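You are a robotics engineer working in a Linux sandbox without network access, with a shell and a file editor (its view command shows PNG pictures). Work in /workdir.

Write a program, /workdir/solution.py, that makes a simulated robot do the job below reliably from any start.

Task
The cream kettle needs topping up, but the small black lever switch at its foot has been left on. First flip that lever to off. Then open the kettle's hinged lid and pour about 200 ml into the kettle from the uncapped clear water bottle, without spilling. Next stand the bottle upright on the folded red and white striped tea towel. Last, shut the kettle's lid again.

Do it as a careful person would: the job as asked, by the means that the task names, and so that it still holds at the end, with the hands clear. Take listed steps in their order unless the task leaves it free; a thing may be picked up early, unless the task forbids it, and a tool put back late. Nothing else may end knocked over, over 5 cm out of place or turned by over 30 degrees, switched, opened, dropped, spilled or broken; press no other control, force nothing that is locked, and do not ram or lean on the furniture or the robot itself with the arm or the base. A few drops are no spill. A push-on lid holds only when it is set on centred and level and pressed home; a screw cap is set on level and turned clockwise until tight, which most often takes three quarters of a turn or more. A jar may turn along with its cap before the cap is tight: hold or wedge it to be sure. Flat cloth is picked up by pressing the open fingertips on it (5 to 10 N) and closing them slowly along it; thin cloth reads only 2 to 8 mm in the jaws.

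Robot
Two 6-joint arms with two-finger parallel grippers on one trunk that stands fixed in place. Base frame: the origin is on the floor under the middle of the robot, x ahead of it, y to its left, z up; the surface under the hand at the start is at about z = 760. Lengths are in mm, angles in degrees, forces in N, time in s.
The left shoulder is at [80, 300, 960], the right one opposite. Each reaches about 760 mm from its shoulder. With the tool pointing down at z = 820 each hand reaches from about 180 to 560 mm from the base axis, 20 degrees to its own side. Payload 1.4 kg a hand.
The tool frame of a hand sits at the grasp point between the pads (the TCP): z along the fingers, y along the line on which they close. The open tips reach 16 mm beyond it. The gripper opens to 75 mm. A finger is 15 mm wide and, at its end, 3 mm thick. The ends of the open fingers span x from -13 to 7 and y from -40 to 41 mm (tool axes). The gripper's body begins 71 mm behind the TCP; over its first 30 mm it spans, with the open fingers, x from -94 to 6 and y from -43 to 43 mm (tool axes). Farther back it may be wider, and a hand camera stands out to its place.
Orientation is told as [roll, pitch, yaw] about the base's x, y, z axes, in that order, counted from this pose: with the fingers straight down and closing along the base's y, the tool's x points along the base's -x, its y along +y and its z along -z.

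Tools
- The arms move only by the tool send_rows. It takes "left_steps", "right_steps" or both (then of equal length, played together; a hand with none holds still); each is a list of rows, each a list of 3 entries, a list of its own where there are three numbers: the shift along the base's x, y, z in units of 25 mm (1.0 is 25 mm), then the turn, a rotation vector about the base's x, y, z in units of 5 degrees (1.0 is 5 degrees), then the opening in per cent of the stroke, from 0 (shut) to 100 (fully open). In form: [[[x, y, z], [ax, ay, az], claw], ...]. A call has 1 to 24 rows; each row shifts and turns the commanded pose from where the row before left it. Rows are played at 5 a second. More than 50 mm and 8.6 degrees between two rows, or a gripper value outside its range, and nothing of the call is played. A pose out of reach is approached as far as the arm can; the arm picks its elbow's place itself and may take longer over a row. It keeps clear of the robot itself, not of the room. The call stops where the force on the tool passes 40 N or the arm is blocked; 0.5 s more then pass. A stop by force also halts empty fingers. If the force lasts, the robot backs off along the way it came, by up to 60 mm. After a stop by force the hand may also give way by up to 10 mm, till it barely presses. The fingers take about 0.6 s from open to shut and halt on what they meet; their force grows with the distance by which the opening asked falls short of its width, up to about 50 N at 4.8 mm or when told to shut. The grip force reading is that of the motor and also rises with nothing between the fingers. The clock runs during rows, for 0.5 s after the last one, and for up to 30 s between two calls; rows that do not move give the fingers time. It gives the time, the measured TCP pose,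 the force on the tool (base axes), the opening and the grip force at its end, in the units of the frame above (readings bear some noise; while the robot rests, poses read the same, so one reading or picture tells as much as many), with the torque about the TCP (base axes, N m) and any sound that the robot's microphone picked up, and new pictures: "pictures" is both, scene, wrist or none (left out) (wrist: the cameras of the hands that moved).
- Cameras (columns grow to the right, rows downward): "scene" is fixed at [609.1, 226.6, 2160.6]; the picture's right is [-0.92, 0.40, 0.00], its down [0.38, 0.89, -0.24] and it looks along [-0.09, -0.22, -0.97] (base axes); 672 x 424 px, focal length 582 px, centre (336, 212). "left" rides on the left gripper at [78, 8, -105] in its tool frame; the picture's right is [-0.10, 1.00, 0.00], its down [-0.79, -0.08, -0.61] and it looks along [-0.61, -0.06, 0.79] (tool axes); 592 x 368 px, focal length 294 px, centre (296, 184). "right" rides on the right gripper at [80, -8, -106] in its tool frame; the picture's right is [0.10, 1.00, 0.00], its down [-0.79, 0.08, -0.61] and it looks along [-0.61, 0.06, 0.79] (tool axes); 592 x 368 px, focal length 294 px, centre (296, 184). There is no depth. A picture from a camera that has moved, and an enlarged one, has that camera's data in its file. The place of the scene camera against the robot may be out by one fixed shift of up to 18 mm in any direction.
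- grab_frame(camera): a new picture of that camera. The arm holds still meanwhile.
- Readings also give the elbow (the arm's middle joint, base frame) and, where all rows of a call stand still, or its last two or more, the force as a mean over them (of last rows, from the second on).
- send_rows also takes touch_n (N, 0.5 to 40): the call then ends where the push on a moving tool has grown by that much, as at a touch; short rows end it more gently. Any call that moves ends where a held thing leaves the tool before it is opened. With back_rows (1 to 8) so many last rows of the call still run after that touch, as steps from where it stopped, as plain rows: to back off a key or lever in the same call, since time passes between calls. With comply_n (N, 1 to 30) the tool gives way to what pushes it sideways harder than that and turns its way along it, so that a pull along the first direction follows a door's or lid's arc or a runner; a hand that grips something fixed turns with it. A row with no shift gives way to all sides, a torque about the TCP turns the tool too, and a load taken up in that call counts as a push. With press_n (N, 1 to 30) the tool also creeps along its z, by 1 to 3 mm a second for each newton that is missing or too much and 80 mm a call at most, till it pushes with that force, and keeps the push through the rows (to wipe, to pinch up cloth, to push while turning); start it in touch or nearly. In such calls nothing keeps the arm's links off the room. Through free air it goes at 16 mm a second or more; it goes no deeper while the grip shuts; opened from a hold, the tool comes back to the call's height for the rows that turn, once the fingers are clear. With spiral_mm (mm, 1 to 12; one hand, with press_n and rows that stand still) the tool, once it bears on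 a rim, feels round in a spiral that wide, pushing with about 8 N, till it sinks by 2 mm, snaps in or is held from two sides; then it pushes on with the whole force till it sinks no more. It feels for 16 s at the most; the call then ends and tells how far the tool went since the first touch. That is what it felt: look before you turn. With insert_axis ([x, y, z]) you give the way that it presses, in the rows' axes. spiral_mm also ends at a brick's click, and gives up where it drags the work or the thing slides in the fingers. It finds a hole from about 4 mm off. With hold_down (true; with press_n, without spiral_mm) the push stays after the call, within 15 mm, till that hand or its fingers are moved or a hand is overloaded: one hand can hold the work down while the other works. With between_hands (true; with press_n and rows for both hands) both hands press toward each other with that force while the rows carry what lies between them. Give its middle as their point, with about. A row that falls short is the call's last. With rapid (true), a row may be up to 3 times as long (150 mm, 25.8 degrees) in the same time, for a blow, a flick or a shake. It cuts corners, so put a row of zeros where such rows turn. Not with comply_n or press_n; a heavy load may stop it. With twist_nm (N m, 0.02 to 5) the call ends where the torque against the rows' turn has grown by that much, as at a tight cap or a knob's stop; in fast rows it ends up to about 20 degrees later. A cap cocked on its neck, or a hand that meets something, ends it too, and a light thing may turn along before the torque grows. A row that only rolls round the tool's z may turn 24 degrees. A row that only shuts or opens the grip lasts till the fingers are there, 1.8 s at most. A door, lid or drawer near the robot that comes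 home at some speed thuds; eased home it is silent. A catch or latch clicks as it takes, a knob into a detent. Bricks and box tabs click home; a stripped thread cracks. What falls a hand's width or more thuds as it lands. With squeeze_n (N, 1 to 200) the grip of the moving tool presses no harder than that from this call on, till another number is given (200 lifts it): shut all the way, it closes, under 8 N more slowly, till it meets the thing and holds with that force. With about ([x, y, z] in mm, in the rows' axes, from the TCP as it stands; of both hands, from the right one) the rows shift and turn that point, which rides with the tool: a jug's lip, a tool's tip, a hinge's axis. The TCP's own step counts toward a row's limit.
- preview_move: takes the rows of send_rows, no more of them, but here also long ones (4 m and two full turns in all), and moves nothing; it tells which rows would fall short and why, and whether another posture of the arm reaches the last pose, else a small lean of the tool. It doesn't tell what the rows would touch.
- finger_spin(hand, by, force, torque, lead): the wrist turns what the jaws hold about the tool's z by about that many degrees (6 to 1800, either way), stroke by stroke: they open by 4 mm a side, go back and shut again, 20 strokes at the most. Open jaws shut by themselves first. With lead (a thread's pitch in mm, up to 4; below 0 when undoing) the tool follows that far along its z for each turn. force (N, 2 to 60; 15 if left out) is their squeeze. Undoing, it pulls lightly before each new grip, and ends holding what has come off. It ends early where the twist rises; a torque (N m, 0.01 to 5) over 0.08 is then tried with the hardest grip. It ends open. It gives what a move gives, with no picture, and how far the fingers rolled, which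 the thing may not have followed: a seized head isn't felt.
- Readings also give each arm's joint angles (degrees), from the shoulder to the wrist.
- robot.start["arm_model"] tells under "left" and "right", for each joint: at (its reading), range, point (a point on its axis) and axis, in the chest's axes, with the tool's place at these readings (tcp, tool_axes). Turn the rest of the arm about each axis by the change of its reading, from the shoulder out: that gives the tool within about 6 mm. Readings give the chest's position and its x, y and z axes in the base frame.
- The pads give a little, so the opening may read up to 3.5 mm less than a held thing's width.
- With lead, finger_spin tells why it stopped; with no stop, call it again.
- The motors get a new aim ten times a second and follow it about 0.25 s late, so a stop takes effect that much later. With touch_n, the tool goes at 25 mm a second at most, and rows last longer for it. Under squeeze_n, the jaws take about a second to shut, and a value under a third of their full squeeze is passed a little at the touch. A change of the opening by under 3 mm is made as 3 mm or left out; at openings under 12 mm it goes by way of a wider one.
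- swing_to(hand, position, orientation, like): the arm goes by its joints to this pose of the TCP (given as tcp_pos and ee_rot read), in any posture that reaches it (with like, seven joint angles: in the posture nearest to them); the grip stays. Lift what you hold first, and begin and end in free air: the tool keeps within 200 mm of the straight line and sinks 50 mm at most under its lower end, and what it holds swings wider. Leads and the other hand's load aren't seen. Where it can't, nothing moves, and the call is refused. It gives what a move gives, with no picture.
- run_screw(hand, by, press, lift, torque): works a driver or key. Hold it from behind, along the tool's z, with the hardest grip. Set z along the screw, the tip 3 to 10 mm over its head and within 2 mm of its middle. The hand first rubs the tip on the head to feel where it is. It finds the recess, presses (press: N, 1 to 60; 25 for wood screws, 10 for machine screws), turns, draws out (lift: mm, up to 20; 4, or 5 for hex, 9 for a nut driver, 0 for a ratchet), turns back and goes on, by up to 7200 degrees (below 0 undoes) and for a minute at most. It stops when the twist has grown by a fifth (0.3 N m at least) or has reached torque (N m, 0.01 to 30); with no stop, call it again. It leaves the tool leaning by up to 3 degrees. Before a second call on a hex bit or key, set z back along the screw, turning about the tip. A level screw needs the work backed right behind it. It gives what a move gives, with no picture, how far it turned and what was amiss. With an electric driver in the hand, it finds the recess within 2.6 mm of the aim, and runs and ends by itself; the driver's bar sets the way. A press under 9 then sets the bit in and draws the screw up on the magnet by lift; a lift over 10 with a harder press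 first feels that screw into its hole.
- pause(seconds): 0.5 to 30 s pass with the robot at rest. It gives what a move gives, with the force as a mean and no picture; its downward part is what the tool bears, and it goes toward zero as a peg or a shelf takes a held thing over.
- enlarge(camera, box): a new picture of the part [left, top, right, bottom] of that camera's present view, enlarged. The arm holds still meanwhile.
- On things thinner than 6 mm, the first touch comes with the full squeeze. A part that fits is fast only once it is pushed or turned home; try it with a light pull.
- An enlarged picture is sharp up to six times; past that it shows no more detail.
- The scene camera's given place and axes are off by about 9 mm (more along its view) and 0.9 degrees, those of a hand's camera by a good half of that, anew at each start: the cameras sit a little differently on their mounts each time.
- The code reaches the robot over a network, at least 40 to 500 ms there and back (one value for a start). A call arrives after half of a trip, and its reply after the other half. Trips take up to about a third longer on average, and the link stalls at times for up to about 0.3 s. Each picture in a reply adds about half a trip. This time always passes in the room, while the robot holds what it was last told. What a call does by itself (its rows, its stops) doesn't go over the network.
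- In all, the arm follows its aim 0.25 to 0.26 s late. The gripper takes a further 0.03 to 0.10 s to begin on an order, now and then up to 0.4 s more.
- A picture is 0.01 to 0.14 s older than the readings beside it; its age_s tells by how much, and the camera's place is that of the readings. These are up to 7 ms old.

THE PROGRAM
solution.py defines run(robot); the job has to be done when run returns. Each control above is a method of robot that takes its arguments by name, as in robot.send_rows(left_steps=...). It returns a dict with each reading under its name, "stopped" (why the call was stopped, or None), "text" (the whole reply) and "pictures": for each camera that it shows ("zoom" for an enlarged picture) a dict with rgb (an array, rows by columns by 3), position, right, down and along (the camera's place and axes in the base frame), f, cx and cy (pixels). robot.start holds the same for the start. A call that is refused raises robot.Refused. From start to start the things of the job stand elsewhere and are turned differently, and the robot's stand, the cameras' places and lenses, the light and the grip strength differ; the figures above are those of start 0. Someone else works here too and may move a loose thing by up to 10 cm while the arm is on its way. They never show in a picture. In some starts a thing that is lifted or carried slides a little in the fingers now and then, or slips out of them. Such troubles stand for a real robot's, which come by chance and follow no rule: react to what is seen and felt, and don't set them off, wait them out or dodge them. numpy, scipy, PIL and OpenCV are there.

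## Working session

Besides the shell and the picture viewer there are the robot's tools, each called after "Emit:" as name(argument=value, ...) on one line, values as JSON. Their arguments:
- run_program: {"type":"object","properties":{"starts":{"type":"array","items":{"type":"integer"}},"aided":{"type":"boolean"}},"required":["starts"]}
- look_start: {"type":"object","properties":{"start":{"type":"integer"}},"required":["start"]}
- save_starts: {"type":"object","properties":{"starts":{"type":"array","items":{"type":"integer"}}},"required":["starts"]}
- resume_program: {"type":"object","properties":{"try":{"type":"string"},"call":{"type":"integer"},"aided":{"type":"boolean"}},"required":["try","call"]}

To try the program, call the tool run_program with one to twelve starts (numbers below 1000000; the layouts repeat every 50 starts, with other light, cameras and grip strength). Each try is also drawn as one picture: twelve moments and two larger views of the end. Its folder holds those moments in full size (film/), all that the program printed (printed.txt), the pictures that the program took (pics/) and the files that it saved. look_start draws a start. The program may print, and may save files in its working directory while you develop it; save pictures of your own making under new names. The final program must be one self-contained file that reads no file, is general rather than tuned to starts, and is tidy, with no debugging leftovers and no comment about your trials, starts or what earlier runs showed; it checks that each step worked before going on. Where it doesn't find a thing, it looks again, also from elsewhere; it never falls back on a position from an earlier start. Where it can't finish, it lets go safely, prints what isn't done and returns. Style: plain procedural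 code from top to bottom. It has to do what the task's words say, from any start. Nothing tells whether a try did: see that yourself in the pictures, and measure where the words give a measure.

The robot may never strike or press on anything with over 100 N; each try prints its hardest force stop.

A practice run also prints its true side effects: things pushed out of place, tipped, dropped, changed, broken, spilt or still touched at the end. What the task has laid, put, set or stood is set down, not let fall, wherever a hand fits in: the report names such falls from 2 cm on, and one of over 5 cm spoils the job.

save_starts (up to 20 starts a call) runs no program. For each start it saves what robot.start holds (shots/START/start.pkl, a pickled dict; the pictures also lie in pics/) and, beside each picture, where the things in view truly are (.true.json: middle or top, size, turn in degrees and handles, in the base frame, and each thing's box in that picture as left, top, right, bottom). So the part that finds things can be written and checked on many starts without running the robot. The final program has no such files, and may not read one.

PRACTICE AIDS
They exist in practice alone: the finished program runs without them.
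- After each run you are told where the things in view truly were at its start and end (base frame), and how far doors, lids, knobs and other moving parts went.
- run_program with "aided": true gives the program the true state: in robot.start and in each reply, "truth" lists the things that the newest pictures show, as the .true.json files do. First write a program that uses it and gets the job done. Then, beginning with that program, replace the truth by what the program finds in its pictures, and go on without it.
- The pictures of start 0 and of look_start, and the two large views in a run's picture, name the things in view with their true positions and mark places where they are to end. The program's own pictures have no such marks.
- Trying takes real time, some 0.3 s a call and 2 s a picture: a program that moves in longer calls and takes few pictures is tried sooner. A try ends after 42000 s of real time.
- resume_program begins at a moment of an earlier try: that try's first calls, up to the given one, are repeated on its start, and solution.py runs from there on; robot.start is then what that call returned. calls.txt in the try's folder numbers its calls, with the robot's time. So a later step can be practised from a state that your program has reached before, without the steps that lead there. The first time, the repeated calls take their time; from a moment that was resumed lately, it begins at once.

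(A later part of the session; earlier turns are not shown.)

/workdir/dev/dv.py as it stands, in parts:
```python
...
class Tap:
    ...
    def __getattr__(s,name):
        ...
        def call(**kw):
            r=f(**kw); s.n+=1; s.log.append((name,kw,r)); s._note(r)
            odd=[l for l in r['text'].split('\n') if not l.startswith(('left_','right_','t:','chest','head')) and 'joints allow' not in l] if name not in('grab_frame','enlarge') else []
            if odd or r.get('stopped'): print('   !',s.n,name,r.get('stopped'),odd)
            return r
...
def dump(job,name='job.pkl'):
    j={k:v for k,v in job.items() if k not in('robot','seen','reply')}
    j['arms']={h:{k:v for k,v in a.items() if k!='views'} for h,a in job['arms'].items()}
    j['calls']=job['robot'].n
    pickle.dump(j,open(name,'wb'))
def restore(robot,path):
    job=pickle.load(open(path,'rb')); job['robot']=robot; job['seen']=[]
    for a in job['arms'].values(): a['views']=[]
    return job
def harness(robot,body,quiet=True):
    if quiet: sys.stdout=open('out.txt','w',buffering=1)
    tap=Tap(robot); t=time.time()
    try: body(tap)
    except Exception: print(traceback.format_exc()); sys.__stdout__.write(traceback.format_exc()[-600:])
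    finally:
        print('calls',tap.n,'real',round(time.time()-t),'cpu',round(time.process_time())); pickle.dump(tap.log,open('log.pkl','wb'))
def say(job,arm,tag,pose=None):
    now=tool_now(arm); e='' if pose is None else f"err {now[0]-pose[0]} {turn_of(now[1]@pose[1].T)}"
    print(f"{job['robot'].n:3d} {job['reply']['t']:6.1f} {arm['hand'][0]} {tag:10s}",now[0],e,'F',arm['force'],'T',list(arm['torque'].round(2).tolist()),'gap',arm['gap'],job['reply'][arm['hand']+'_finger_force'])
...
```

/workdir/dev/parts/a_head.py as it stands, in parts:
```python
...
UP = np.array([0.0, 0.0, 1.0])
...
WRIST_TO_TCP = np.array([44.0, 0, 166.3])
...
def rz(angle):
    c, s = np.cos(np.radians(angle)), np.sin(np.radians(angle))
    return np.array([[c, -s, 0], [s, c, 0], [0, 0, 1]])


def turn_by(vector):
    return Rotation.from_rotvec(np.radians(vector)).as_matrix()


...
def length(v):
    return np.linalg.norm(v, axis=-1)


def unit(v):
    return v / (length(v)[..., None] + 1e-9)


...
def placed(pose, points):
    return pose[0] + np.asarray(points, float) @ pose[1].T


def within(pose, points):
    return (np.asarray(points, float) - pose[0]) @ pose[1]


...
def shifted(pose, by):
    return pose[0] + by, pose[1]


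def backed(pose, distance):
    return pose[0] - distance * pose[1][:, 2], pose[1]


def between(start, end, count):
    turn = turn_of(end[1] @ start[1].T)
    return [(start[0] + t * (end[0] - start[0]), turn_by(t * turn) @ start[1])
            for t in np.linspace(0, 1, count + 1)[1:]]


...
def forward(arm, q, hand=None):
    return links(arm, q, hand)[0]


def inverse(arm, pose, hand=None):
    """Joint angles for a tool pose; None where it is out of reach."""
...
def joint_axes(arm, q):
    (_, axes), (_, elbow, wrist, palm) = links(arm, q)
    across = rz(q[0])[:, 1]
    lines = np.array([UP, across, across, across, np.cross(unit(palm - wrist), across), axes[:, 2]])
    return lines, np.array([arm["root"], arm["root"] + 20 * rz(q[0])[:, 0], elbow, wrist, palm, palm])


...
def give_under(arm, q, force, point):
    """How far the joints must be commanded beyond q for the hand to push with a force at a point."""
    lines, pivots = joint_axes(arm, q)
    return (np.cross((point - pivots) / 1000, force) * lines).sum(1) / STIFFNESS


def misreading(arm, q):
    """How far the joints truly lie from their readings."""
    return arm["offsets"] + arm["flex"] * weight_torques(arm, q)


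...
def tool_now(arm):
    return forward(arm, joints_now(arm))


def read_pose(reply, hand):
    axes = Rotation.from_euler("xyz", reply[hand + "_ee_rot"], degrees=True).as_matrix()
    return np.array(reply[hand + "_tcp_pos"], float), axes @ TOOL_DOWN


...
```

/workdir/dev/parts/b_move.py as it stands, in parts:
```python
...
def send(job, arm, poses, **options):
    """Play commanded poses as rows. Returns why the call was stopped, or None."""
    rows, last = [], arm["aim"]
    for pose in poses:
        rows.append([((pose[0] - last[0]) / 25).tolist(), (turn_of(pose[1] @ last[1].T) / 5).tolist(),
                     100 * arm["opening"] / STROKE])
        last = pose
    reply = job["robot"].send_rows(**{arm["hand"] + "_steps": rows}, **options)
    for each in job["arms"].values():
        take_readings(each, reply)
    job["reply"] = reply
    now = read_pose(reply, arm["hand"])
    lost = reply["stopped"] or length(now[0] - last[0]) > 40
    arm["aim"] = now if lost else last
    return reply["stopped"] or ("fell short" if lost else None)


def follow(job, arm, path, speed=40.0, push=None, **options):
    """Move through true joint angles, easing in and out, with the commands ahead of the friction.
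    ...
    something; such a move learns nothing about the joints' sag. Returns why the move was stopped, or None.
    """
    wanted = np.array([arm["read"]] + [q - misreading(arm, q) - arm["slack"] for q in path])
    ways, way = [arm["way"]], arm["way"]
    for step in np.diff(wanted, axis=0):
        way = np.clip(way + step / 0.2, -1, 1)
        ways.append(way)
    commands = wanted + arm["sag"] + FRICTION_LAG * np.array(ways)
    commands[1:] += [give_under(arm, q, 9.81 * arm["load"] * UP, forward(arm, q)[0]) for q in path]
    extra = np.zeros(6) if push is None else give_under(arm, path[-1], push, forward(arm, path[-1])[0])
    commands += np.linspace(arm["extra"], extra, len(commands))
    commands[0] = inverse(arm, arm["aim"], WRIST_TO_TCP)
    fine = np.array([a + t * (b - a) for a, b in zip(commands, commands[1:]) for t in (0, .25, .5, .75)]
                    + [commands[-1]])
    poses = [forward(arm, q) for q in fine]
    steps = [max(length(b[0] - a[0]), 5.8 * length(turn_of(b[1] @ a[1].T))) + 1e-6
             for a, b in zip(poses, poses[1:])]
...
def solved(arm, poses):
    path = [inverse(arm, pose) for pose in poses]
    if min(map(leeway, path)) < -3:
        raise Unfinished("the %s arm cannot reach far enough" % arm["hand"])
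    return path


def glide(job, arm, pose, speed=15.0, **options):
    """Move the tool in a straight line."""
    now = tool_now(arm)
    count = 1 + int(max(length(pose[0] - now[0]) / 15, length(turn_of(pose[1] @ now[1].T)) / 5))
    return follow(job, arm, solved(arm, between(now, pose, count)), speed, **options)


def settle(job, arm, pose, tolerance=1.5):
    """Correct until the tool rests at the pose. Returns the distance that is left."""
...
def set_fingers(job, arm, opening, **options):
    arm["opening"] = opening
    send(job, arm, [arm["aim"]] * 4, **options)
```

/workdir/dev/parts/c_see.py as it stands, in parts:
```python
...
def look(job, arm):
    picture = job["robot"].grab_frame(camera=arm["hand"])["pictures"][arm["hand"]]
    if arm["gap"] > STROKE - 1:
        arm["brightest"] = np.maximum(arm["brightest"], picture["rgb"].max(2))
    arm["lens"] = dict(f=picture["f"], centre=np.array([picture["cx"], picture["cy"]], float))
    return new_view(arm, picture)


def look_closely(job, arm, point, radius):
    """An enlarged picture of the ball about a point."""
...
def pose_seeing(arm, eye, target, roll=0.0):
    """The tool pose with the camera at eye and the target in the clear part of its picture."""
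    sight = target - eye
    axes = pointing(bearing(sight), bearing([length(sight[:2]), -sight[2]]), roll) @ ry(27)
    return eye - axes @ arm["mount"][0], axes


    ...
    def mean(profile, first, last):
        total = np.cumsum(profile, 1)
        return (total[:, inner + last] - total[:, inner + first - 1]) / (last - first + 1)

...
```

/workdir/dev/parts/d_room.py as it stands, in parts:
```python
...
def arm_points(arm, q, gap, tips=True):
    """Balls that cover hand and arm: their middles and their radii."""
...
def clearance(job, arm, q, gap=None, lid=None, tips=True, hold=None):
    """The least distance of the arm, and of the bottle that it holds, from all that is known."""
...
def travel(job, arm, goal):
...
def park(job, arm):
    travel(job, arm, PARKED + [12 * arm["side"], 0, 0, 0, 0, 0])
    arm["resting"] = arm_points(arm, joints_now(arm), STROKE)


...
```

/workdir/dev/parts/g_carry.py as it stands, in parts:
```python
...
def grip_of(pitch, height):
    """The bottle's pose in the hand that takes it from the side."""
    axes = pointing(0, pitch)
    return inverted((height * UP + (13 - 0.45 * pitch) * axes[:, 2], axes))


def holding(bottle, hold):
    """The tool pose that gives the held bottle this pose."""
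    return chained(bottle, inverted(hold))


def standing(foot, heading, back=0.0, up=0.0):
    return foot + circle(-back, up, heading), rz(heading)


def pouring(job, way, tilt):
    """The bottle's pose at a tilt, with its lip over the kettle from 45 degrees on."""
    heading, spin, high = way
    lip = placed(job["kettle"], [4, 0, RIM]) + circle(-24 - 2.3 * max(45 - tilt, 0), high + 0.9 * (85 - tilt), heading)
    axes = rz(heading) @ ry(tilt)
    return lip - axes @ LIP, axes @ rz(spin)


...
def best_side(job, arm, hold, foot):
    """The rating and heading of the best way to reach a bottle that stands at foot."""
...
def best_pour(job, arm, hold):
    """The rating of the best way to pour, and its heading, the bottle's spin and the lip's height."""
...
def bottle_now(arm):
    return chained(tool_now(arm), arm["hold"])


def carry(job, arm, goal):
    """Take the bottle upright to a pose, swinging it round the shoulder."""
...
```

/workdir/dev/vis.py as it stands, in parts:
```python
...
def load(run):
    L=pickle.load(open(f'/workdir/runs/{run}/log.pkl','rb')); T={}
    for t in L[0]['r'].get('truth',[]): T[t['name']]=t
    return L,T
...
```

View /workdir/dev/s.png

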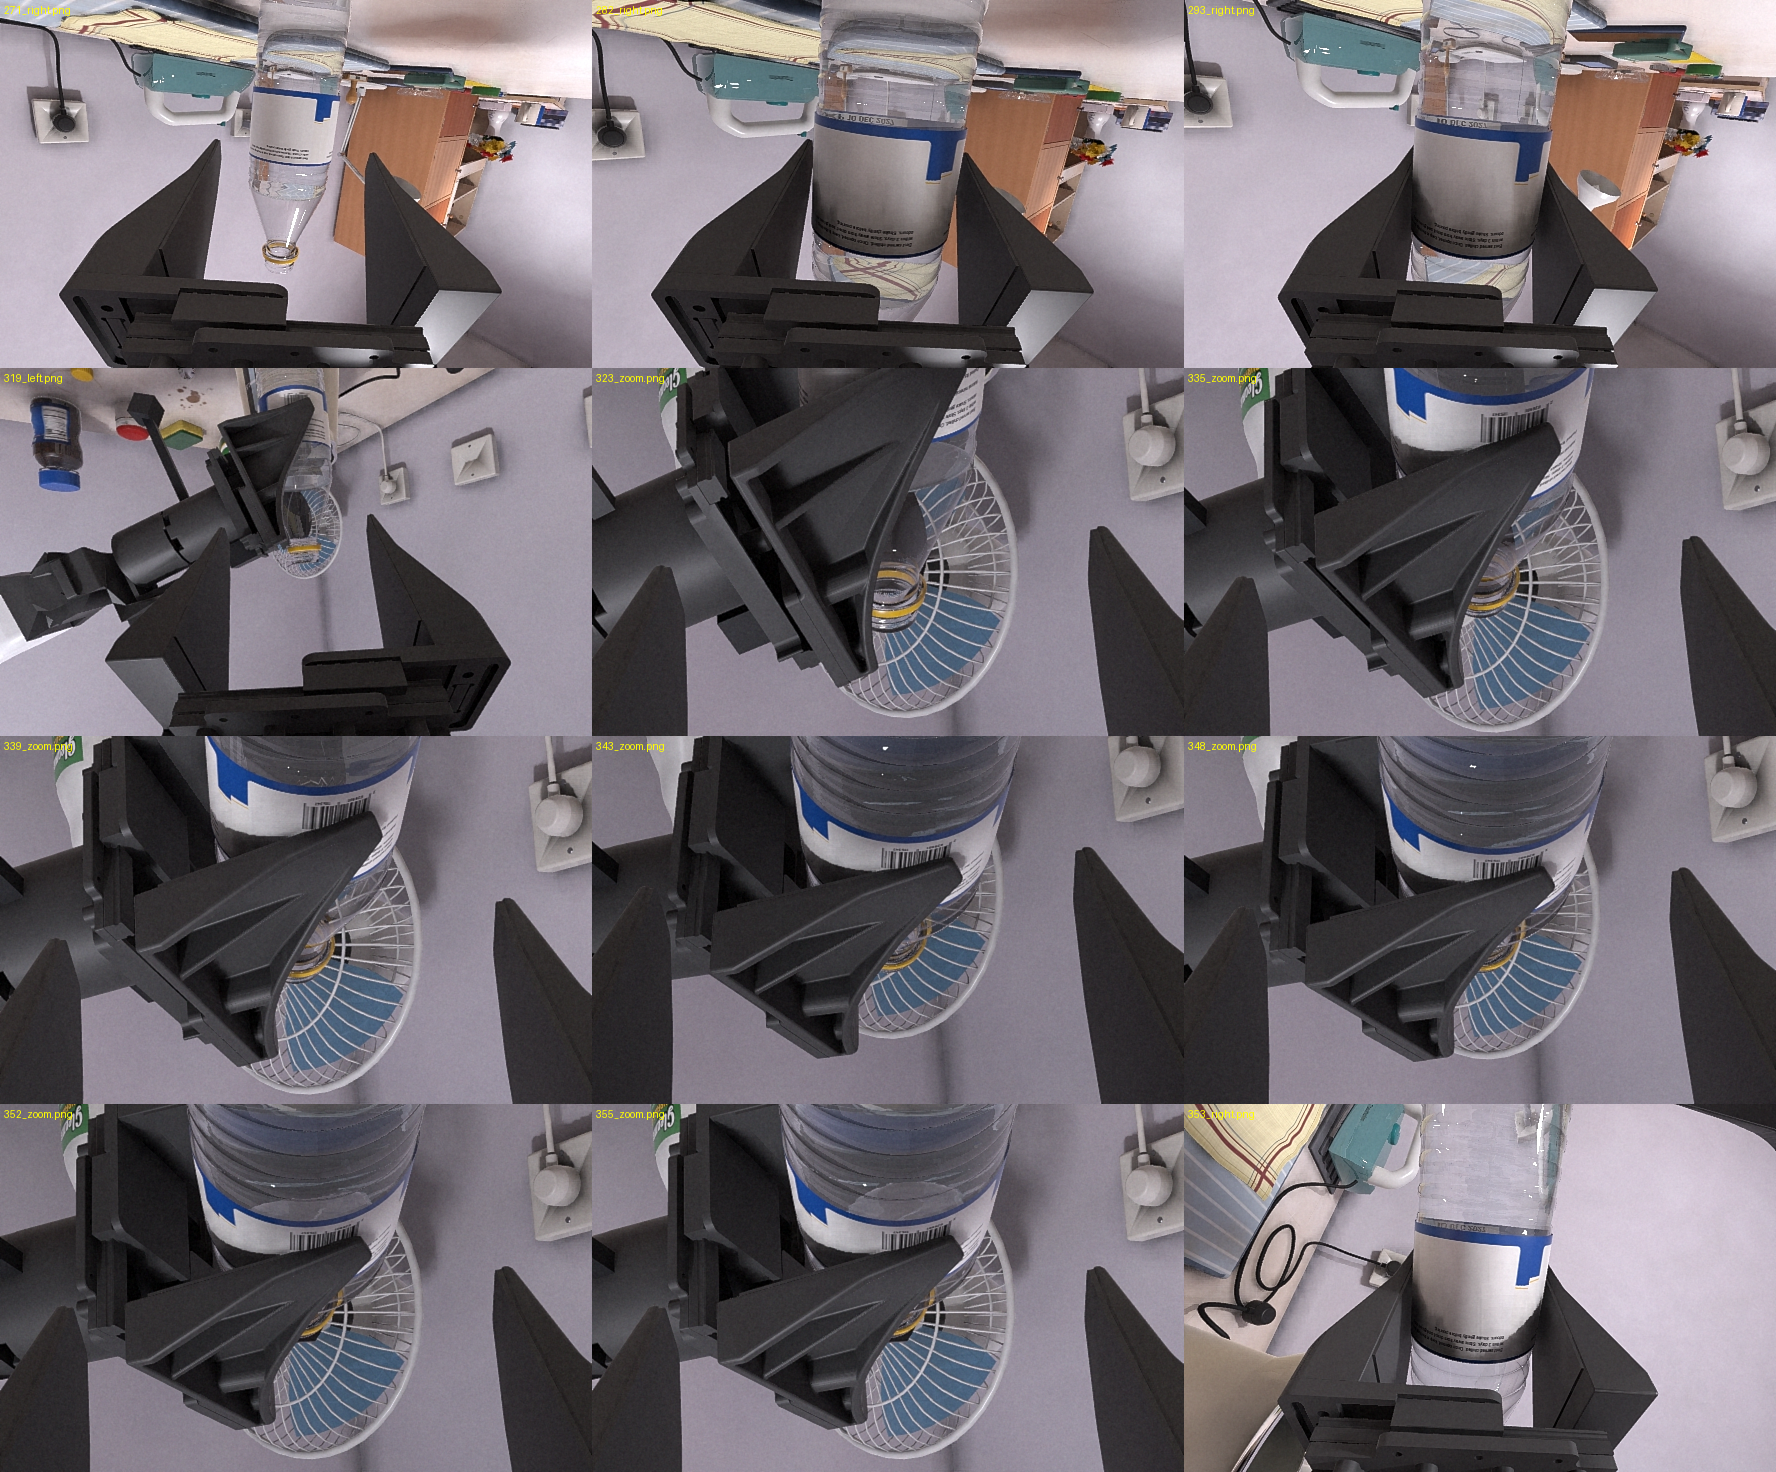

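```bash
cd /workdir/dev; cat > t11.py <<'E'
from dv import *
run=sys.argv[1]; hand=sys.argv[3]
L=pickle.load(open(f'/workdir/runs/{run}/log.pkl','rb')); job=pickle.load(open(sys.argv[2],'rb')); arm=job['arms'][hand]
aim=arm['aim']; t0=L[0][2]['t']
for n,(name,kw,r) in enumerate(L):
    if name!='send_rows' or hand+'_steps' not in kw: continue
    rows=kw[hand+'_steps']
    for s,a,g in rows: aim=aim[0]+25*np.array(s),turn_by(5*np.array(a))@aim[1]
    now=read_pose(r,hand); lost=r['stopped'] or length(now[0]-aim[0])>40
    q=inverse(arm,now,WRIST_TO_TCP); qa=inverse(arm,aim,WRIST_TO_TCP)
    ln,pv=joint_axes(arm,q); F=np.array(r.get(hand+'_mean force',r[hand+'_ft_force'])); tau=((np.cross((now[0]-pv)/1000,F)+r[hand+'_wrist_torque'])*ln).sum(1)
    if n>=int(sys.argv[4]) and n<=int(sys.argv[5]):
        with np.printoptions(precision=2,formatter={'float':lambda x:'%5.1f'%x}): print(n,len(rows),'%.1f'%(r['t']-t0),'q3 %.0f'%q[2],'aim-now',aim[0]-now[0],'dq',qa-q,'tau/k',-tau/STIFFNESS,'LOST' if lost else '')
    t0=r['t']
    if lost: aim=now
E
python3 t11.py 017_start0 /workdir/runs/015_start0/job2.pkl right 36 120; python3 - <<'E'
import pickle
L=pickle.load(open('/workdir/runs/017_start0/log.pkl','rb')); print(L[101][2]['text']); print(L[42][2]['text'])
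E
```

```text
36 7 2.3 q3 65 aim-now [  2.6  -1.2  -5.7] dq [ -0.2   1.0  -1.5   1.3   0.0   0.1] tau/k [  0.5   0.5  -1.0  -3.7   0.8   0.4] 
38 4 2.6 q3 65 aim-now [  3.1  -0.4  -4.8] dq [ -0.2   1.1  -1.4   0.7   0.2  -0.1] tau/k [ -0.1   0.3  -0.4  -1.6   0.1   0.1] 
39 4 1.5 q3 65 aim-now [  3.1  -0.4  -4.8] dq [ -0.2   1.1  -1.4   0.7   0.2  -0.1] tau/k [ -0.2   0.4  -0.2  -1.2  -0.1   0.0] 
41 22 5.3 q3 62 aim-now [ 13.6  11.4  73.0] dq [ -0.1  -3.5  -2.0  -4.3  -0.2  -0.1] tau/k [ -0.3  -3.6  -2.4  -7.2  -0.4  -0.2] LOST
42 20 4.7 q3 57 aim-now [ -6.4  -4.1   6.9] dq [  0.2  -2.8   4.5  -2.5  -0.2   0.1] tau/k [  0.3  -3.1  -1.9  -6.1   0.4   0.3] 
43 12 3.1 q3 63 aim-now [ -5.0  -3.0  -4.7] dq [  0.1  -1.0   2.6  -1.0   0.0   0.0] tau/k [  0.4  -2.7  -2.0  -6.3   0.5   0.4] 
44 6 1.9 q3 64 aim-now [ -4.3  -2.0 -18.0] dq [  0.1   0.8   1.0   0.0   0.4  -0.1] tau/k [ -0.0  -2.1  -1.3  -3.9  -0.3  -0.3] 
45 4 1.5 q3 64 aim-now [ -3.3  -0.9 -24.0] dq [  0.0   1.9   0.4  -0.2   0.5  -0.1] tau/k [  0.6  -2.0  -3.0 -11.0   0.9   0.3] 
46 4 1.5 q3 63 aim-now [ -2.9  -0.1 -25.7] dq [  0.1   2.3  -0.1  -0.2   0.4   0.0] tau/k [  0.1  -1.5  -3.0 -11.5   0.4   0.1] 
48 20 4.9 q3 70 aim-now [ -5.8  -8.5 -13.5] dq [ -0.4  -1.1   3.7  -0.9   0.3  -1.9] tau/k [ -0.0  -2.3  -0.6   0.3   1.0   0.1] 
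49 4 1.5 q3 71 aim-now [ -4.5  -9.2 -12.4] dq [ -0.5  -1.2   4.1  -1.9   0.0  -1.7] tau/k [ -0.1  -1.6   0.2   2.8   0.5  -0.1] 
50 2 1.1 q3 71 aim-now [ -5.6  -9.1 -11.3] dq [ -0.4  -1.6   4.8  -2.6   0.1  -1.9] tau/k [  0.4  -2.0  -0.4   0.5   1.5   0.2] 
51 2 1.1 q3 73 aim-now [ -5.2  -8.6  -9.6] dq [ -0.3  -1.5   4.3  -2.2  -0.1  -1.8] tau/k [ -0.0  -1.7  -0.0   1.9   0.8  -0.1] 
52 3 1.3 q3 72 aim-now [ -4.7  -8.3  -6.8] dq [ -0.3  -1.6   3.9  -1.9  -0.1  -1.8] tau/k [  0.1  -1.8  -0.2   1.2   1.0   0.2] 
53 8 2.2 q3 74 aim-now [ -4.9  -7.9 -17.3] dq [ -0.3  -0.5   3.6  -1.4  -0.2  -1.6] tau/k [ -0.0  -1.6  -0.3   0.6   0.5   0.3] 
54 8 2.3 q3 71 aim-now [ -4.9  -8.1  -3.9] dq [ -0.3  -2.0   4.2  -2.3  -0.2  -1.6] tau/k [ -0.3  -3.0  -2.6  -8.5  -0.6  -0.3] 
55 8 2.3 q3 74 aim-now [ -3.5  -8.1 -19.5] dq [ -0.3  -0.1   3.2  -1.3  -0.2  -1.6] tau/k [ -0.0  -1.9  -0.5  -0.1   0.4   0.1] 
56 8 2.3 q3 70 aim-now [ -5.5  -8.6  -9.2] dq [ -0.3  -1.9   5.1  -2.9  -0.3  -1.6] tau/k [ -0.0  -2.6  -2.3  -7.6   0.0  -0.1] 
57 8 2.2 q3 73 aim-now [ -5.7  -8.5 -25.6] dq [ -0.4  -0.1   3.9  -1.4   0.1  -1.6] tau/k [  0.0  -1.4  -0.1   1.2   0.7   0.6] 
58 2 1.1 q3 73 aim-now [ -3.5  -6.6  -8.2] dq [ -0.3  -1.0   3.1  -1.6   0.1  -1.6] tau/k [ -0.3  -2.9  -2.5  -8.1  -0.5  -0.3] 
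59 3 1.3 q3 72 aim-now [ -3.7  -6.2 -18.6] dq [ -0.2  -0.2   3.5  -1.8  -0.2  -1.3] tau/k [ -0.1  -2.3  -2.5  -9.1  -0.3  -0.0] 
60 2 1.1 q3 72 aim-now [ -3.2  -5.9 -21.4] dq [ -0.2   0.1   3.5  -2.0  -0.2  -1.4] tau/k [  0.0  -1.6  -1.6  -5.7  -0.1   0.0] 
61 3 1.4 q3 72 aim-now [ -3.5  -5.5 -25.7] dq [ -0.2   0.4   3.5  -2.0  -0.1  -1.6] tau/k [ -0.1  -1.5  -0.4  -0.3   0.4  -0.1] 
62 2 1.1 q3 72 aim-now [ -3.9  -4.8 -28.2] dq [ -0.1   0.7   3.5  -1.9   0.1  -1.9] tau/k [  0.4  -1.5  -2.3  -9.1   0.2   0.0] 
63 3 1.3 q3 73 aim-now [ -4.7  -5.7 -33.4] dq [ -0.2   1.1   3.2  -1.0   0.2  -1.9] tau/k [  0.3  -0.5  -0.5  -1.7   0.5  -0.1] 
64 8 2.3 q3 74 aim-now [ -4.6  -4.5 -38.1] dq [ -0.1   1.9   2.7  -0.9   0.1  -1.8] tau/k [  0.1  -0.8  -0.7  -2.1   0.1  -0.0] 
65 8 2.2 q3 72 aim-now [ -2.6  -4.5 -18.5] dq [ -0.1   0.1   2.9  -1.7  -0.1  -1.7] tau/k [ -0.0  -2.2  -2.4  -8.8  -0.3  -0.4] 
66 8 2.3 q3 74 aim-now [ -4.0  -6.1 -34.2] dq [ -0.2   1.5   2.5  -0.6  -0.2  -1.7] tau/k [ -0.0  -1.1  -0.8  -2.5   0.1   0.2] 
67 8 2.3 q3 72 aim-now [ -2.2  -5.3 -14.3] dq [ -0.2  -0.3   3.1  -2.1  -0.1  -1.7] tau/k [  0.0  -2.7  -2.9 -10.3  -0.4  -0.3] 
68 8 2.3 q3 75 aim-now [ -1.9  -5.6 -29.4] dq [ -0.2   1.6   2.0  -0.8  -0.1  -1.7] tau/k [  0.1  -1.6  -1.0  -2.6   0.2   0.1] 
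69 2 1.0 q3 73 aim-now [ -1.2  -4.7 -19.9] dq [ -0.1   0.6   2.4  -1.7  -0.3  -1.8] tau/k [ -0.2  -2.6  -2.7  -9.6  -0.6  -0.1] 
72 15 8.5 q3 73 aim-now [ -2.6  -6.6 -33.0] dq [ -1.5   2.3   1.9  -1.6   5.1  -2.7] tau/k [ -0.6  -1.4  -1.4  -4.8  -0.8   0.3] 
73 15 3.7 q3 72 aim-now [ -5.0  -8.0 -28.7] dq [ -2.4   3.2   0.9  -3.0   9.5  -3.3] tau/k [ -0.9  -1.6  -2.5  -8.6  -3.8   0.9] 
77 9 3.3 q3 73 aim-now [-10.2  -8.3 -34.0] dq [ -2.3   3.9   1.3  -4.2  10.8  -3.6] tau/k [  0.1  -0.9  -0.4  -1.2   1.3   0.5] 
81 5 2.5 q3 73 aim-now [ -9.5 -10.1 -32.8] dq [ -2.5   4.4   0.3  -4.4  11.5  -3.6] tau/k [ -0.3  -0.7  -1.0  -3.2  -2.1   0.7] 
85 3 2.2 q3 73 aim-now [ -7.9  -9.5 -28.9] dq [ -2.5   4.7  -0.0  -6.0  11.6  -3.1] tau/k [ -1.0  -1.7  -2.1  -6.5  -4.1   0.6] 
89 3 2.1 q3 73 aim-now [-10.8 -10.4 -38.2] dq [ -2.6   5.1   1.1  -6.9  12.0  -2.7] tau/k [ -0.1  -1.4  -0.8  -2.6   0.9   0.6] LOST
93 6 2.7 q3 72 aim-now [ -2.2  -2.0   8.9] dq [ -0.2  -1.0   0.4  -0.3   0.4  -0.5] tau/k [  0.1  -1.5  -1.1  -3.3   0.3   0.8] 
97 4 2.4 q3 73 aim-now [ -2.4  -2.8  -2.8] dq [ -0.3  -0.6   0.5   1.5   0.5  -0.6] tau/k [ -0.1  -1.4  -0.8  -2.1   0.8   1.2] 
101 4 2.3 q3 74 aim-now [ -1.9  -2.1  -3.5] dq [ -0.3  -0.1   0.1   1.3   0.9  -0.5] tau/k [ -0.1  -1.2  -0.8  -2.2   0.3   0.9] 
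107 24 11.3 q3 69 aim-now [  0.0   3.3  16.0] dq [  1.1  -2.5   1.9  -1.8  -3.8   0.4] tau/k [  0.8  -2.3  -0.7  -0.2   4.7   1.3] 
108 24 5.4 q3 68 aim-now [  7.7   6.0  28.4] dq [  1.8  -2.8   3.9  -8.7  -6.8   2.0] tau/k [ -0.2  -3.4  -3.4 -11.9  -0.6  -0.5] 
109 12 3.1 q3 71 aim-now [  5.2   5.4  28.4] dq [  1.8  -2.4   3.9  -9.1  -7.0   2.6] tau/k [  0.7  -2.0  -0.3   1.2   2.0   0.6] 
110 4 1.5 q3 72 aim-now [  4.1   4.3  27.5] dq [  1.9  -2.6   4.4  -9.5  -7.5   2.6] tau/k [ -0.2  -1.8  -0.3   0.6   0.2   0.1] 
111 3 1.3 q3 73 aim-now [  5.3   5.0  28.6] dq [  1.9  -2.1   3.4  -8.9  -7.4   2.6] tau/k [  0.4  -2.2  -0.6  -0.2   1.3   0.3] 
112 3 1.3 q3 73 aim-now [  7.4   6.2  23.3] dq [  1.8  -1.1   2.5  -8.4  -7.0   2.7] tau/k [ -0.2  -2.4  -3.4 -13.2  -1.1   0.1] 
113 3 1.2 q3 73 aim-now [  7.7   6.4  20.0] dq [  1.7  -0.8   2.4  -8.2  -6.7   2.6] tau/k [ -0.0  -2.4  -2.4  -8.5  -0.1   0.1] 
114 8 2.3 q3 73 aim-now [  6.8   5.3   4.6] dq [  1.7  -0.0   3.0  -7.7  -6.8   2.6] tau/k [  0.2  -1.0  -0.6  -1.4   0.4   0.2] 
115 8 2.3 q3 72 aim-now [  7.4   4.7  31.5] dq [  1.6  -1.7   2.4  -8.6  -6.8   2.4] tau/k [ -0.1  -2.8  -2.6  -8.8  -0.6  -0.3] 
116 8 2.3 q3 72 aim-now [  7.3   4.1   4.1] dq [  1.6  -0.1   3.4  -8.3  -6.9   2.5] tau/k [  0.1  -1.2  -1.2  -4.3  -0.0  -0.1] 
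117 8 2.2 q3 70 aim-now [  5.9   3.7  26.0] dq [  1.6  -1.8   3.5  -9.2  -6.8   2.4] tau/k [  0.1  -2.7  -2.4  -7.9   0.1   0.0] 
118 8 2.3 q3 74 aim-now [  8.3   5.6   9.1] dq [  1.7  -0.0   2.2  -7.4  -6.9   2.6] tau/k [ -0.1  -0.9  -0.2   0.3   0.1   0.2] 
119 2 1.1 q3 74 aim-now [ 11.1   6.2  28.5] dq [  1.6  -0.8   1.3  -8.0  -6.7   2.4] tau/k [  0.0  -2.7  -1.8  -5.1   0.2   0.2] 
t: 550.5
left_tcp_pos: [551.1, 108.8, 1109.3]
left_ee_rot: [11.2, -49.5, -66.6]
left_ft_force: [-5.1, 0.9, -3.3]
left_wrist_torque: [0.02, 0.03, 0.03]
left_finger_gap: 74.9
left_finger_force: 0.0
left_joint angles: [15.3, 33.9, 0.0, 40.7, 61.2, 62.6, -34.8]
left_elbow: [221.0, 255.9, 1178.9]
right_tcp_pos: [624.3, 11.4, 1043.6]
right_ee_rot: [85.8, -13.1, -34.9]
right_ft_force: [0.2, 0.4, -2.7]
right_wrist_torque: [-0.08, -0.03, -0.01]
right_finger_gap: 57.6
right_finger_force: 18.5
right_joint angles: [16.9, 45.9, 0.0, 74.4, -25.1, 52.8, 73.8]
right_elbow: [260.0, -238.9, 1144.0]
right joints allow a turn about the tool's z of: [40.0, -190.0]
chest position: [0.3, -0.1, 959.8]
chest axes: [[1.0, 0.0, -0.0001], [0.0, 1.0, 0.0], [0.0001, 0.0, 1.0]]
t: 471.9
left_tcp_pos: [276.9, 346.7, 1076.4]
left_ee_rot: [0.0, -20.6, 12.2]
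left_ft_force: [2.7, -1.5, 1.6]
left_wrist_torque: [-0.03, -0.05, 0.04]
left_finger_gap: 74.9
left_finger_force: 0.0
left_joint angles: [-12.1, -15.7, 0.0, 95.5, 79.7, 90.0, 0.1]
left_elbow: [10.0, 288.8, 1213.8]
right_tcp_pos: [557.4, 216.3, 943.4]
right_ee_rot: [4.6, -77.0, 40.6]
right_ft_force: [1.4, 0.7, -6.1]
right_wrist_torque: [-0.06, 0.02, 0.0]
right_finger_gap: 57.4
right_finger_force: 18.2
right_joint angles: [46.2, 59.1, 0.0, 57.4, -13.5, 91.0, 1.3]
right_elbow: [230.0, -122.2, 1096.1]
right joints allow a turn about the tool's z of: [110.0, -110.0]
chest position: [0.3, -0.1, 959.8]
chest axes: [[1.0, 0.0, -0.0001], [0.0, 1.0, 0.0], [0.0001, 0.0, 1.0]]
```

```bash
cd /workdir; python3 - <<'E'
p='dev/parts/b_move.py'; s=open(p).read()
s=s.replace("""    now = read_pose(reply, arm["hand"])
    lost = reply["stopped"] or length(now[0] - last[0]) > 40
    arm["aim"] = now if lost else last
    return reply["stopped"] or ("fell short" if lost else None)""","""    arm["aim"] = read_pose(reply, arm["hand"]) if reply["stopped"] else last
    return reply["stopped"]""")
open(p,'w').write(s)
p='dev/dv.py'; s=open(p).read()
s=s.replace("r=f(**kw); s.n+=1;","t0=time.time(); r=f(**kw); r['real']=time.time()-t0; s.n+=1;")
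open(p,'w').write(s)
E
cat > solution.py <<'E'
import sys; sys.path.insert(0,'/workdir/dev')
from dv import *
def body(robot):
    job=restore(robot,'/workdir/runs/015_start0/job2.pkl'); job['reply']=robot.start
    K=job['kettle']; R=job['arms']['right']; Lf=job['arms']['left']
    set_fingers(job,R,44); glide(job,R,backed(tool_now(R),70),15); job['lid']=82.; set_fingers(job,R,75); park(job,R)
    job['bottle']=np.array([534,203,760.])+(K[0]-[702,-110,760]); job['towel']=np.array([405,-193,777.])
    arm=R; hold=grip_of(20,92); r,way=best_pour(job,arm,hold)
    p0=holding(pouring(job,way,0),hold)
    travel(job,arm,inverse(arm,p0)); settle(job,arm,p0); dump(job)
    c=inverse(arm,arm['aim'],WRIST_TO_TCP); D=np.array([0,1,1,1,0,0.])
    def go(ss):
        send(job,arm,[forward(arm,c+s*D,WRIST_TO_TCP) for s in ss])
        d=c+ss[-1]*D-arm['read']; return np.r_[d[1:4],arm['aim'][0][2]-read_pose(job['reply'],arm['hand'])[0][2]]
    np.set_printoptions(precision=2)
    cur=0; out=[]
    for s in (1,-1)*5:
        out.append(go(list(np.linspace(cur,s,13)[1:])+[s])); cur=s
    print('slow ramps'); print(np.array(out).T)
    out=[]
    for s in (1,-1)*5:
        out.append(go([s])); cur=s
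    print('jumps'); print(np.array(out).T)
    go([0]); out=[]
    for k in range(6):
        i=np.arange(1,25); out.append(go((-1)**k*1.3*(1-i/24)*np.sin(i*np.pi/2)))
    print('degauss4'); print(np.array(out).T); out=[]
    for k in range(6):
        i=np.arange(1,25); out.append(go((-1)**k*1.5*(1-i/24)*np.cos(i*np.pi)))
    print('degauss2'); print(np.array(out).T); out=[]
    for s in list(np.arange(-1.5,1.6,.25))+list(np.arange(1.25,-1.6,-.25)): out.append(go([s]))
    print('steps'); print(np.array(out).T)
    go([0]); print('pause',[read_pose(robot.pause(seconds=2),'right')[0] for _ in range(3)])
    print(robot.preview_move(right_steps=[[[0,0,0],[0,0,0],100]])['text'])
    z=lambda:read_pose(job['reply'],'right')[0]
    up=shifted(arm['aim'],[0,0,150]); send(job,arm,between(arm['aim'],up,8)); print('before',z(),arm['aim'][0])
    far=shifted(up,150*unit((up[0]-arm['root'])*[1,1,0])); send(job,arm,between(up,far,12)); print('far',z(),arm['aim'][0]); print(job['reply']['text'][-500:])
    send(job,arm,between(far,up,12)); print('back',z(),arm['aim'][0])
    print('real',[round(l[2].get('real',0),1) for l in robot.log])
def run(robot): harness(robot,body)
E
```

```text
(no output)
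```

Emit:
resume_program(try="015_start0", call=203)

```text
start 0: the program ran to its end; ended at 498 s after 40 calls; force stops 0; side effects: none; picture: runs/018_start0/film.png
truly, at the start (base frame, mm): kettle switch middle [604.0, -165.0, 789.0], turned to 14.0 degrees (shut 0.0, open 14.0); kettle lid middle [701.0, -113.0, 975.0], turned to -0.0 degrees (shut 0.0, open 82.0); water bottle middle [534.0, 203.0, 866.0], turned 98.0 degrees; kettle middle [700.0, -141.0, 874.0], turned -90.0 degrees; folded tea towel middle [405.0, -193.0, 768.0], turned -27.0 degrees; lid middle [450.0, -350.0, 766.0], turned -90.0 degrees; lid middle [400.0, -500.0, 913.0], turned -90.0 degrees; coffee jar middle [400.0, -500.0, 841.0], turned -90.0 degrees; dial middle [530.0, -450.0, 808.0], turned to 0.0 degrees (shut 0.0, open 355.0); kitchen timer middle [530.0, -450.0, 777.0], turned -90.0 degrees; teaspoon middle [590.0, -220.0, 767.0], turned -78.0 degrees; sponge middle [640.0, -510.0, 776.0]; kettle base middle [700.0, -110.0, 771.0], turned -90.0 degrees; mobile phone middle [625.0, 575.0, 765.0], turned 76.0 degrees; table ironing board middle [765.0, 250.0, 768.0], turned -90.0 degrees; creased handkerchief middle [768.0, 247.0, 777.0], its own corners [[626.0, 385.0, 778.0], [628.0, 126.0, 780.0], [893.0, 120.0, 777.0], [891.0, 379.0, 781.0]], 100% lying open
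truly, at the end (base frame, mm): kettle switch middle [606.0, -166.0, 798.0], turned to 0.0 degrees (shut 0.0, open 14.0); kettle lid middle [703.0, -164.0, 1032.0], turned to 82.0 degrees (shut 0.0, open 82.0); water bottle middle [534.0, 203.0, 866.0], turned 98.0 degrees; kettle middle [703.0, -142.0, 874.0], turned -90.0 degrees; folded tea towel middle [405.0, -193.0, 768.0], turned -27.0 degrees; kettle base middle [700.0, -110.0, 771.0], turned -90.0 degrees; kettle cord middle [863.0, -109.0, 791.0]; teaspoon middle [590.0, -220.0, 767.0], turned -78.0 degrees; creased handkerchief middle [768.0, 247.0, 777.0], its own corners [[626.0, 385.0, 778.0], [628.0, 126.0, 780.0], [893.0, 120.0, 777.0], [891.0, 379.0, 781.0]], 100% lying open; table ironing board middle [765.0, 250.0, 768.0], turned -90.0 degrees; kettle plug middle [990.0, -15.0, 781.0], turned -88.0 degrees
truly, parts that move: kettle switch turns from 0 (shut) to 14 (open) degrees: 14 at the start, 0 to 14 on the way, 0 at the end; kettle lid turns from 0 (shut) to 82 (open) degrees: -0 at the start, -0 to 82 on the way, 82 at the end; dial turns from 0 (shut) to 355 (open) degrees: 0 at the start, 0 to 0 on the way, 0 at the end; spray bottle trigger turns from 0 (shut) to 20 (open) degrees: -0 at the start, -0 to -0 on the way, -0 at the end; desk fan vanes turns from 0 (shut) to 180 (open) degrees: 0 at the start, 0 to 0 on the way, 0 at the end; desk fan speed dial turns from 0 (shut) to 120 (open) degrees: 0 at the start, 0 to 0 on the way, 0 at the end
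^^^^^^^^^^^^^^^^^^^^^^^^^^^^^^^^
  File "/workdir/dev/parts/b_move.py", line 11, in send
    reply = job["robot"].send_rows(**{arm["hand"] + "_steps": rows}, **options)
  File "/workdir/dev/dv.py", line 14, in call
    t0=time.time(); r=f(**kw); r['real']=time.time()-t0; s.n+=1; s.log.append((name,kw,r)); s._note(r)
                      ~^^^^^^
           ~~~~~~~~~~~~^^
Refused: row 2 steps farther than a row can; nothing moved
```

```bash
cd /workdir; cat runs/018_start0/out.txt | cut -c1-600
```

```text
slow ramps
[[  0.44  -0.84   0.99  -0.41   1.03  -0.91   0.89  -0.73   0.85  -0.74]
 [ -0.44  -1.12  -0.33  -1.64  -0.61  -0.7   -0.27  -1.37  -0.12  -1.11]
 [  0.76   0.44   0.9    0.73   0.92   0.08   0.63   0.37   0.82   0.32]
 [ -3.94  16.71 -11.34  15.11  -9.74  15.41  -9.84  17.81 -11.24  16.01]]
jumps
[[  1.25  -0.38   1.62  -0.25   1.66  -0.21   0.9   -1.     0.96  -1.09]
 [ -1.64  -2.81  -1.89  -3.05  -1.33  -2.2   -0.37  -1.64  -0.49  -0.98]
 [  1.93   0.95   2.31   1.37   1.62   0.68   1.22   0.41   1.48  -0.37]
 [ -7.54  23.41 -10.94  22.41 -13.34  17.61 -11.24  22.81 -11.94  21.31]]
degauss4
[[ 0.24  0.18  0.02  0.1   0.03  0.05]
 [-0.59 -0.8  -0.88 -0.43 -1.03 -0.75]
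 [ 0.4   0.78  0.52  0.6   0.56  0.86]
 [ 0.58  1.58  4.98  0.18  5.88  2.28]]
Traceback (most recent call last):
  File "/workdir/dev/dv.py", line 34, in harness
    try: body(tap)
         ~~~~^^^^^
  File "solution.py", line 29, in body
    i=np.arange(1,25); out.append(go((-1)**k*1.5*(1-i/24)*np.cos(i*np.pi)))
                                  ~~^^^^^^^^^^^^^^^^^^^^^^^^^^^^^^^^^^^^^^
  File "solution.py", line 13, in go
    send(job,arm,[forward(arm,c+s*D,WRIST_TO_TCP) for s in ss])
    ~~~~^^^^^^^^^^^^^^^^^^^^^^^^^^^^^^^^^^^^^^^^^^^^^^^^^^^^^^^
  File "/workdir/dev/parts/b_move.py", line 11, in send
    reply = job["robot"].send_rows(**{arm["hand"] + "_steps": rows}, **options)
  File "/workdir/dev/dv.py", line 14, in call
    t0=time.time(); r=f(**kw); r['real']=time.time()-t0; s.n+=1; s.log.append((name,kw,r)); s._note(r)
                      ~^^^^^^
Refused: row 2 steps farther than a row can; nothing moved

calls 39 real 71 cpu 1
```

```bash
cd /workdir; cat > solution.py <<'E'
import sys; sys.path.insert(0,'/workdir/dev')
from dv import *
def body(robot):
    job=restore(robot,'/workdir/runs/018_start0/job.pkl'); job['reply']=robot.start
    K=job['kettle']; arm=job['arms']['right']; obs=job['arms']['left']
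    hold=grip_of(20,92); r,way=best_pour(job,arm,hold); heading=best_side(job,arm,hold,job['bottle'])[1]
    p0=holding(pouring(job,way,0),hold)
    np.set_printoptions(precision=2)
    print(robot.preview_move(right_steps=[[[0,0,0],[0,0,0],100]])['text'])
    z=lambda:read_pose(job['reply'],'right')[0]
    a0=arm['aim']; up=shifted(a0,[0,0,150]); send(job,arm,between(arm['aim'],up,8)); print('before',z(),arm['aim'][0])
    far=shifted(up,150*unit((up[0]-arm['root'])*[1,1,0])); send(job,arm,between(up,far,12)); print('far',z(),arm['aim'][0]); print(job['reply']['text'][-500:])
    print(robot.preview_move(right_steps=[[[0,0,0],[0,0,0],100]])['text'])
    send(job,arm,between(far,up,12)); print('back',z(),arm['aim'][0])
def run(robot): harness(robot,body)
E
python3 -c "
import pickle;print(pickle.load(open('/workdir/runs/018_start0/job.pkl','rb'))['calls'])"
```

```text
12
```

Emit:
resume_program(try="018_start0", call=215)

```text
start 0: the program ran to its end; ended at 430 s after 5 calls; force stops 0; side effects: none; picture: runs/019_start0/film.png
truly, at the start (base frame, mm): kettle switch middle [604.0, -165.0, 789.0], turned to 14.0 degrees (shut 0.0, open 14.0); kettle lid middle [701.0, -113.0, 975.0], turned to -0.0 degrees (shut 0.0, open 82.0); water bottle middle [534.0, 203.0, 866.0], turned 98.0 degrees; kettle middle [700.0, -141.0, 874.0], turned -90.0 degrees; folded tea towel middle [405.0, -193.0, 768.0], turned -27.0 degrees; lid middle [450.0, -350.0, 766.0], turned -90.0 degrees; lid middle [400.0, -500.0, 913.0], turned -90.0 degrees; coffee jar middle [400.0, -500.0, 841.0], turned -90.0 degrees; dial middle [530.0, -450.0, 808.0], turned to 0.0 degrees (shut 0.0, open 355.0); kitchen timer middle [530.0, -450.0, 777.0],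 turned -90.0 degrees; teaspoon middle [590.0, -220.0, 767.0], turned -78.0 degrees; sponge middle [640.0, -510.0, 776.0]; kettle base middle [700.0, -110.0, 771.0], turned -90.0 degrees; mobile phone middle [625.0, 575.0, 765.0], turned 76.0 degrees; table ironing board middle [765.0, 250.0, 768.0], turned -90.0 degrees; creased handkerchief middle [768.0, 247.0, 777.0], its own corners [[626.0, 385.0, 778.0], [628.0, 126.0, 780.0], [893.0, 120.0, 777.0], [891.0, 379.0, 781.0]], 100% lying open
truly, at the end (base frame, mm): kettle switch middle [606.0, -166.0, 798.0], turned to 0.0 degrees (shut 0.0, open 14.0); kettle lid middle [703.0, -164.0, 1032.0], turned to 82.0 degrees (shut 0.0, open 82.0); water bottle middle [534.0, 203.0, 866.0], turned 98.0 degrees; kettle middle [703.0, -142.0, 874.0], turned -90.0 degrees; folded tea towel middle [405.0, -193.0, 768.0], turned -27.0 degrees; kettle base middle [700.0, -110.0, 771.0], turned -90.0 degrees; teaspoon middle [590.0, -220.0, 767.0], turned -78.0 degrees
truly, parts that move: kettle switch turns from 0 (shut) to 14 (open) degrees: 14 at the start, 0 to 14 on the way, 0 at the end; kettle lid turns from 0 (shut) to 82 (open) degrees: -0 at the start, -0 to 82 on the way, 82 at the end; dial turns from 0 (shut) to 355 (open) degrees: 0 at the start, 0 to 0 on the way, 0 at the end; spray bottle trigger turns from 0 (shut) to 20 (open) degrees: -0 at the start, -0 to -0 on the way, -0 at the end; desk fan vanes turns from 0 (shut) to 180 (open) degrees: 0 at the start, 0 to 0 on the way, 0 at the end; desk fan speed dial turns from 0 (shut) to 120 (open) degrees: 0 at the start, 0 to 0 on the way, 0 at the end
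```

```bash
cd /workdir; cat runs/019_start0/out.txt | cut -c1-700
```

```text
   ! 1 preview_move None ['every row is in reach']
every row is in reach
   ! 2 send_rows None ['right hand out of reach, approached as far as the arm can: row 8 (row 8: the arm is stretched; short by 15.0 mm and 0.0 degrees)']
before [ 627.5    7.6 1150.8] [ 631.18    9.14 1160.28]
   ! 3 send_rows None ['right hand out of reach, approached as far as the arm can: row 1 (row 1: the arm is stretched; short by 12.0 mm and 0.0 degrees)']
far [ 627.3    7.9 1150.9] [ 763.1    80.53 1160.28]
orce: [-1.3, -0.5, 1.8]
right_wrist_torque: [0.03, -0.02, 0.01]
right_finger_gap: 74.9
right_finger_force: 0.1
right_joint angles: [26.4, 51.5, 0.0, 17.3, 39.8, 81.3, -2.1]
right_elbow: [262.8, -199.0, 1124.1]
right hand out of reach, approached as far as the arm can: row 1 (row 1: the arm is stretched; short by 12.0 mm and 0.0 degrees)
right joints allow a turn about the tool's z of: [40.0, -20.0]
chest position: [0.2, -0.1, 959.8]
chest axes: [[1.0, 0.0, 0.0], [0.0, 1.0, 0.0], [0.0, 0.0, 1.0]]
   ! 4 preview_move None ['every row is in reach']
every row is in reach
back [ 499.6  -59.5 1142.8] [ 631.18    9.14 1160.28]
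calls 5 real 6 cpu 1
```

```bash
cd /workdir; python3 - <<'E'
p='dev/parts/b_move.py'; s=open(p).read()
s=s.replace('''    arm["aim"] = read_pose(reply, arm["hand"]) if reply["stopped"] else last
    return reply["stopped"]''','''    arm["aim"] = read_pose(reply, arm["hand"]) if reply["stopped"] else last
    if "out of reach" in reply["text"] and not reply["stopped"]:
        arm["aim"] = forward(arm, arm["read"] + arm["sag"] + give_to_load(arm, arm["read"]), WRIST_TO_TCP)
        return "out of reach"
    return reply["stopped"]''')
s=s.replace('''[give_under(arm, q, 9.81 * arm["load"] * UP, forward(arm, q)[0]) for q in path]''','''[give_to_load(arm, q) for q in path]''')
open(p,'w').write(s)
p='dev/parts/a_head.py'; s=open(p).read()
s=s.replace('''def misreading(''','''def give_to_load(arm, q):
    return give_under(arm, q, 9.81 * arm["load"] * UP, forward(arm, q)[0])


def misreading(''')
open(p,'w').write(s)
E
cat > solution.py <<'E'
import sys; sys.path.insert(0,'/workdir/dev')
from dv import *
def body(robot):
    job=restore(robot,'/workdir/runs/018_start0/job.pkl'); job['reply']=robot.start
    K=job['kettle']; arm=job['arms']['right']; obs=job['arms']['left']
    hold=grip_of(20,92); r,way=best_pour(job,arm,hold); heading=best_side(job,arm,hold,job['bottle'])[1]; put=best_side(job,arm,hold,job['towel'])
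    p0=holding(pouring(job,way,0),hold)
    def weigh(tag,n=5):
        c=inverse(arm,arm['aim'],WRIST_TO_TCP); D=np.array([0,.8,.8,.8,0,0]); out=[]; cur=0; Fz=[]
        for s in ((-1,1)*4)[:n]:
            send(job,arm,[forward(arm,c+x*D,WRIST_TO_TCP) for x in list(np.linspace(cur,s,7)[1:])+[s,s]]); cur=s
            out.append(arm['aim'][0][2]-read_pose(job['reply'],arm['hand'])[0][2]); Fz.append(job['reply'][arm['hand']+'_mean force'][2])
        q=arm['read']; p=forward(arm,q,WRIST_TO_TCP)[0]; per=forward(arm,q+give_under(arm,q,UP,p),WRIST_TO_TCP)[0][2]-p[2]
        print('WEIGH',tag,robot.n,np.array(out),'mean %.2f per N %.2f'%(np.mean(out[1:]),per),'Fz',np.array(Fz),'%.2f'%np.mean(Fz[1:]))
        send(job,arm,[forward(arm,c,WRIST_TO_TCP)]*2)
    weigh('empty',7)
    B=job['bottle']
    pre=holding(standing(B,heading,BOTTLE_NEAR,15),hold); travel(job,arm,inverse(arm,pre)); settle(job,arm,pre); say(job,arm,'pre',pre)
    look(job,arm); print(robot.truth['water bottle']); look_closely(job,arm,B+[0,0,130],50)
    B=np.r_[robot.truth['water bottle']['centre'][:2],760.]+(K[0]-[702,-110,760]); job['bottle']=B
    for back in (40,0):
        p=holding(standing(B,heading,back,0),hold); glide(job,arm,p,10); settle(job,arm,p); say(job,arm,f'b{back}',p)
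    q=inverse(obs,pose_seeing(obs,np.array([440,330,1000.]),placed(K,[0,0,230]))); travel(job,obs,q); obs['resting']=arm_points(obs,q,75)
    set_fingers(job,arm,0,squeeze_n=20); set_fingers(job,arm,0); say(job,arm,'grip',p); look(job,arm); print(robot.truth['water bottle'])
    arm['hold']=hold; arm['load']=.42
    p=holding(standing(B,heading,0,45),hold); glide(job,arm,p,8); say(job,arm,'lift',p); settle(job,arm,p,3); say(job,arm,'lift',p)
    carry(job,arm,pouring(job,way,0)); say(job,arm,'p0',p0); settle(job,arm,p0,3); say(job,arm,'p0',p0); weigh('full')
    q=inverse(obs,pose_seeing(obs,np.array([600,270,985.]),placed(K,[0,0,230]))); print(q,clearance(job,obs,q)); travel(job,obs,q); obs['resting']=arm_points(obs,q,75)
    dump(job); print('dumped',robot.n)
    cur=0
    def tilt(t):
        nonlocal cur
        follow(job,arm,solved(arm,[holding(pouring(job,way,x),hold) for x in np.linspace(cur,t,2+int(abs(t-cur)/5))[1:]]),15 if cur<60 or t<cur else 4); cur=t
        p=holding(pouring(job,way,t),hold); say(job,arm,f't{t}',p); print('      tilt %.1f'%np.degrees(np.arccos(bottle_now(arm)[1][2,2])),'lip',within(K,placed(bottle_now(arm),rz(-way[1])@LIP)))
    look(job,obs)
    for t in (60,72,75,78,81,83):
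        tilt(t)
        if t>60: look_closely(job,obs,placed(K,[10,0,250]),75)
        if t in(78,83): robot.enlarge(camera='scene',box=[190,160,330,248])
    robot.pause(seconds=3); look_closely(job,obs,placed(K,[10,0,250]),75);  look(job,arm); tilt(83)
    arm['load']=.25
    tilt(0); settle(job,arm,p0,3); weigh('after'); look(job,obs); look(job,arm)
    dump(job,'job2.pkl'); print('dumped',robot.n)
    print('real',[(n,round(l[2].get('real',0))) for n,l in enumerate(robot.log)])
def run(robot): harness(robot,body)
E
```

```text
(no output)
```

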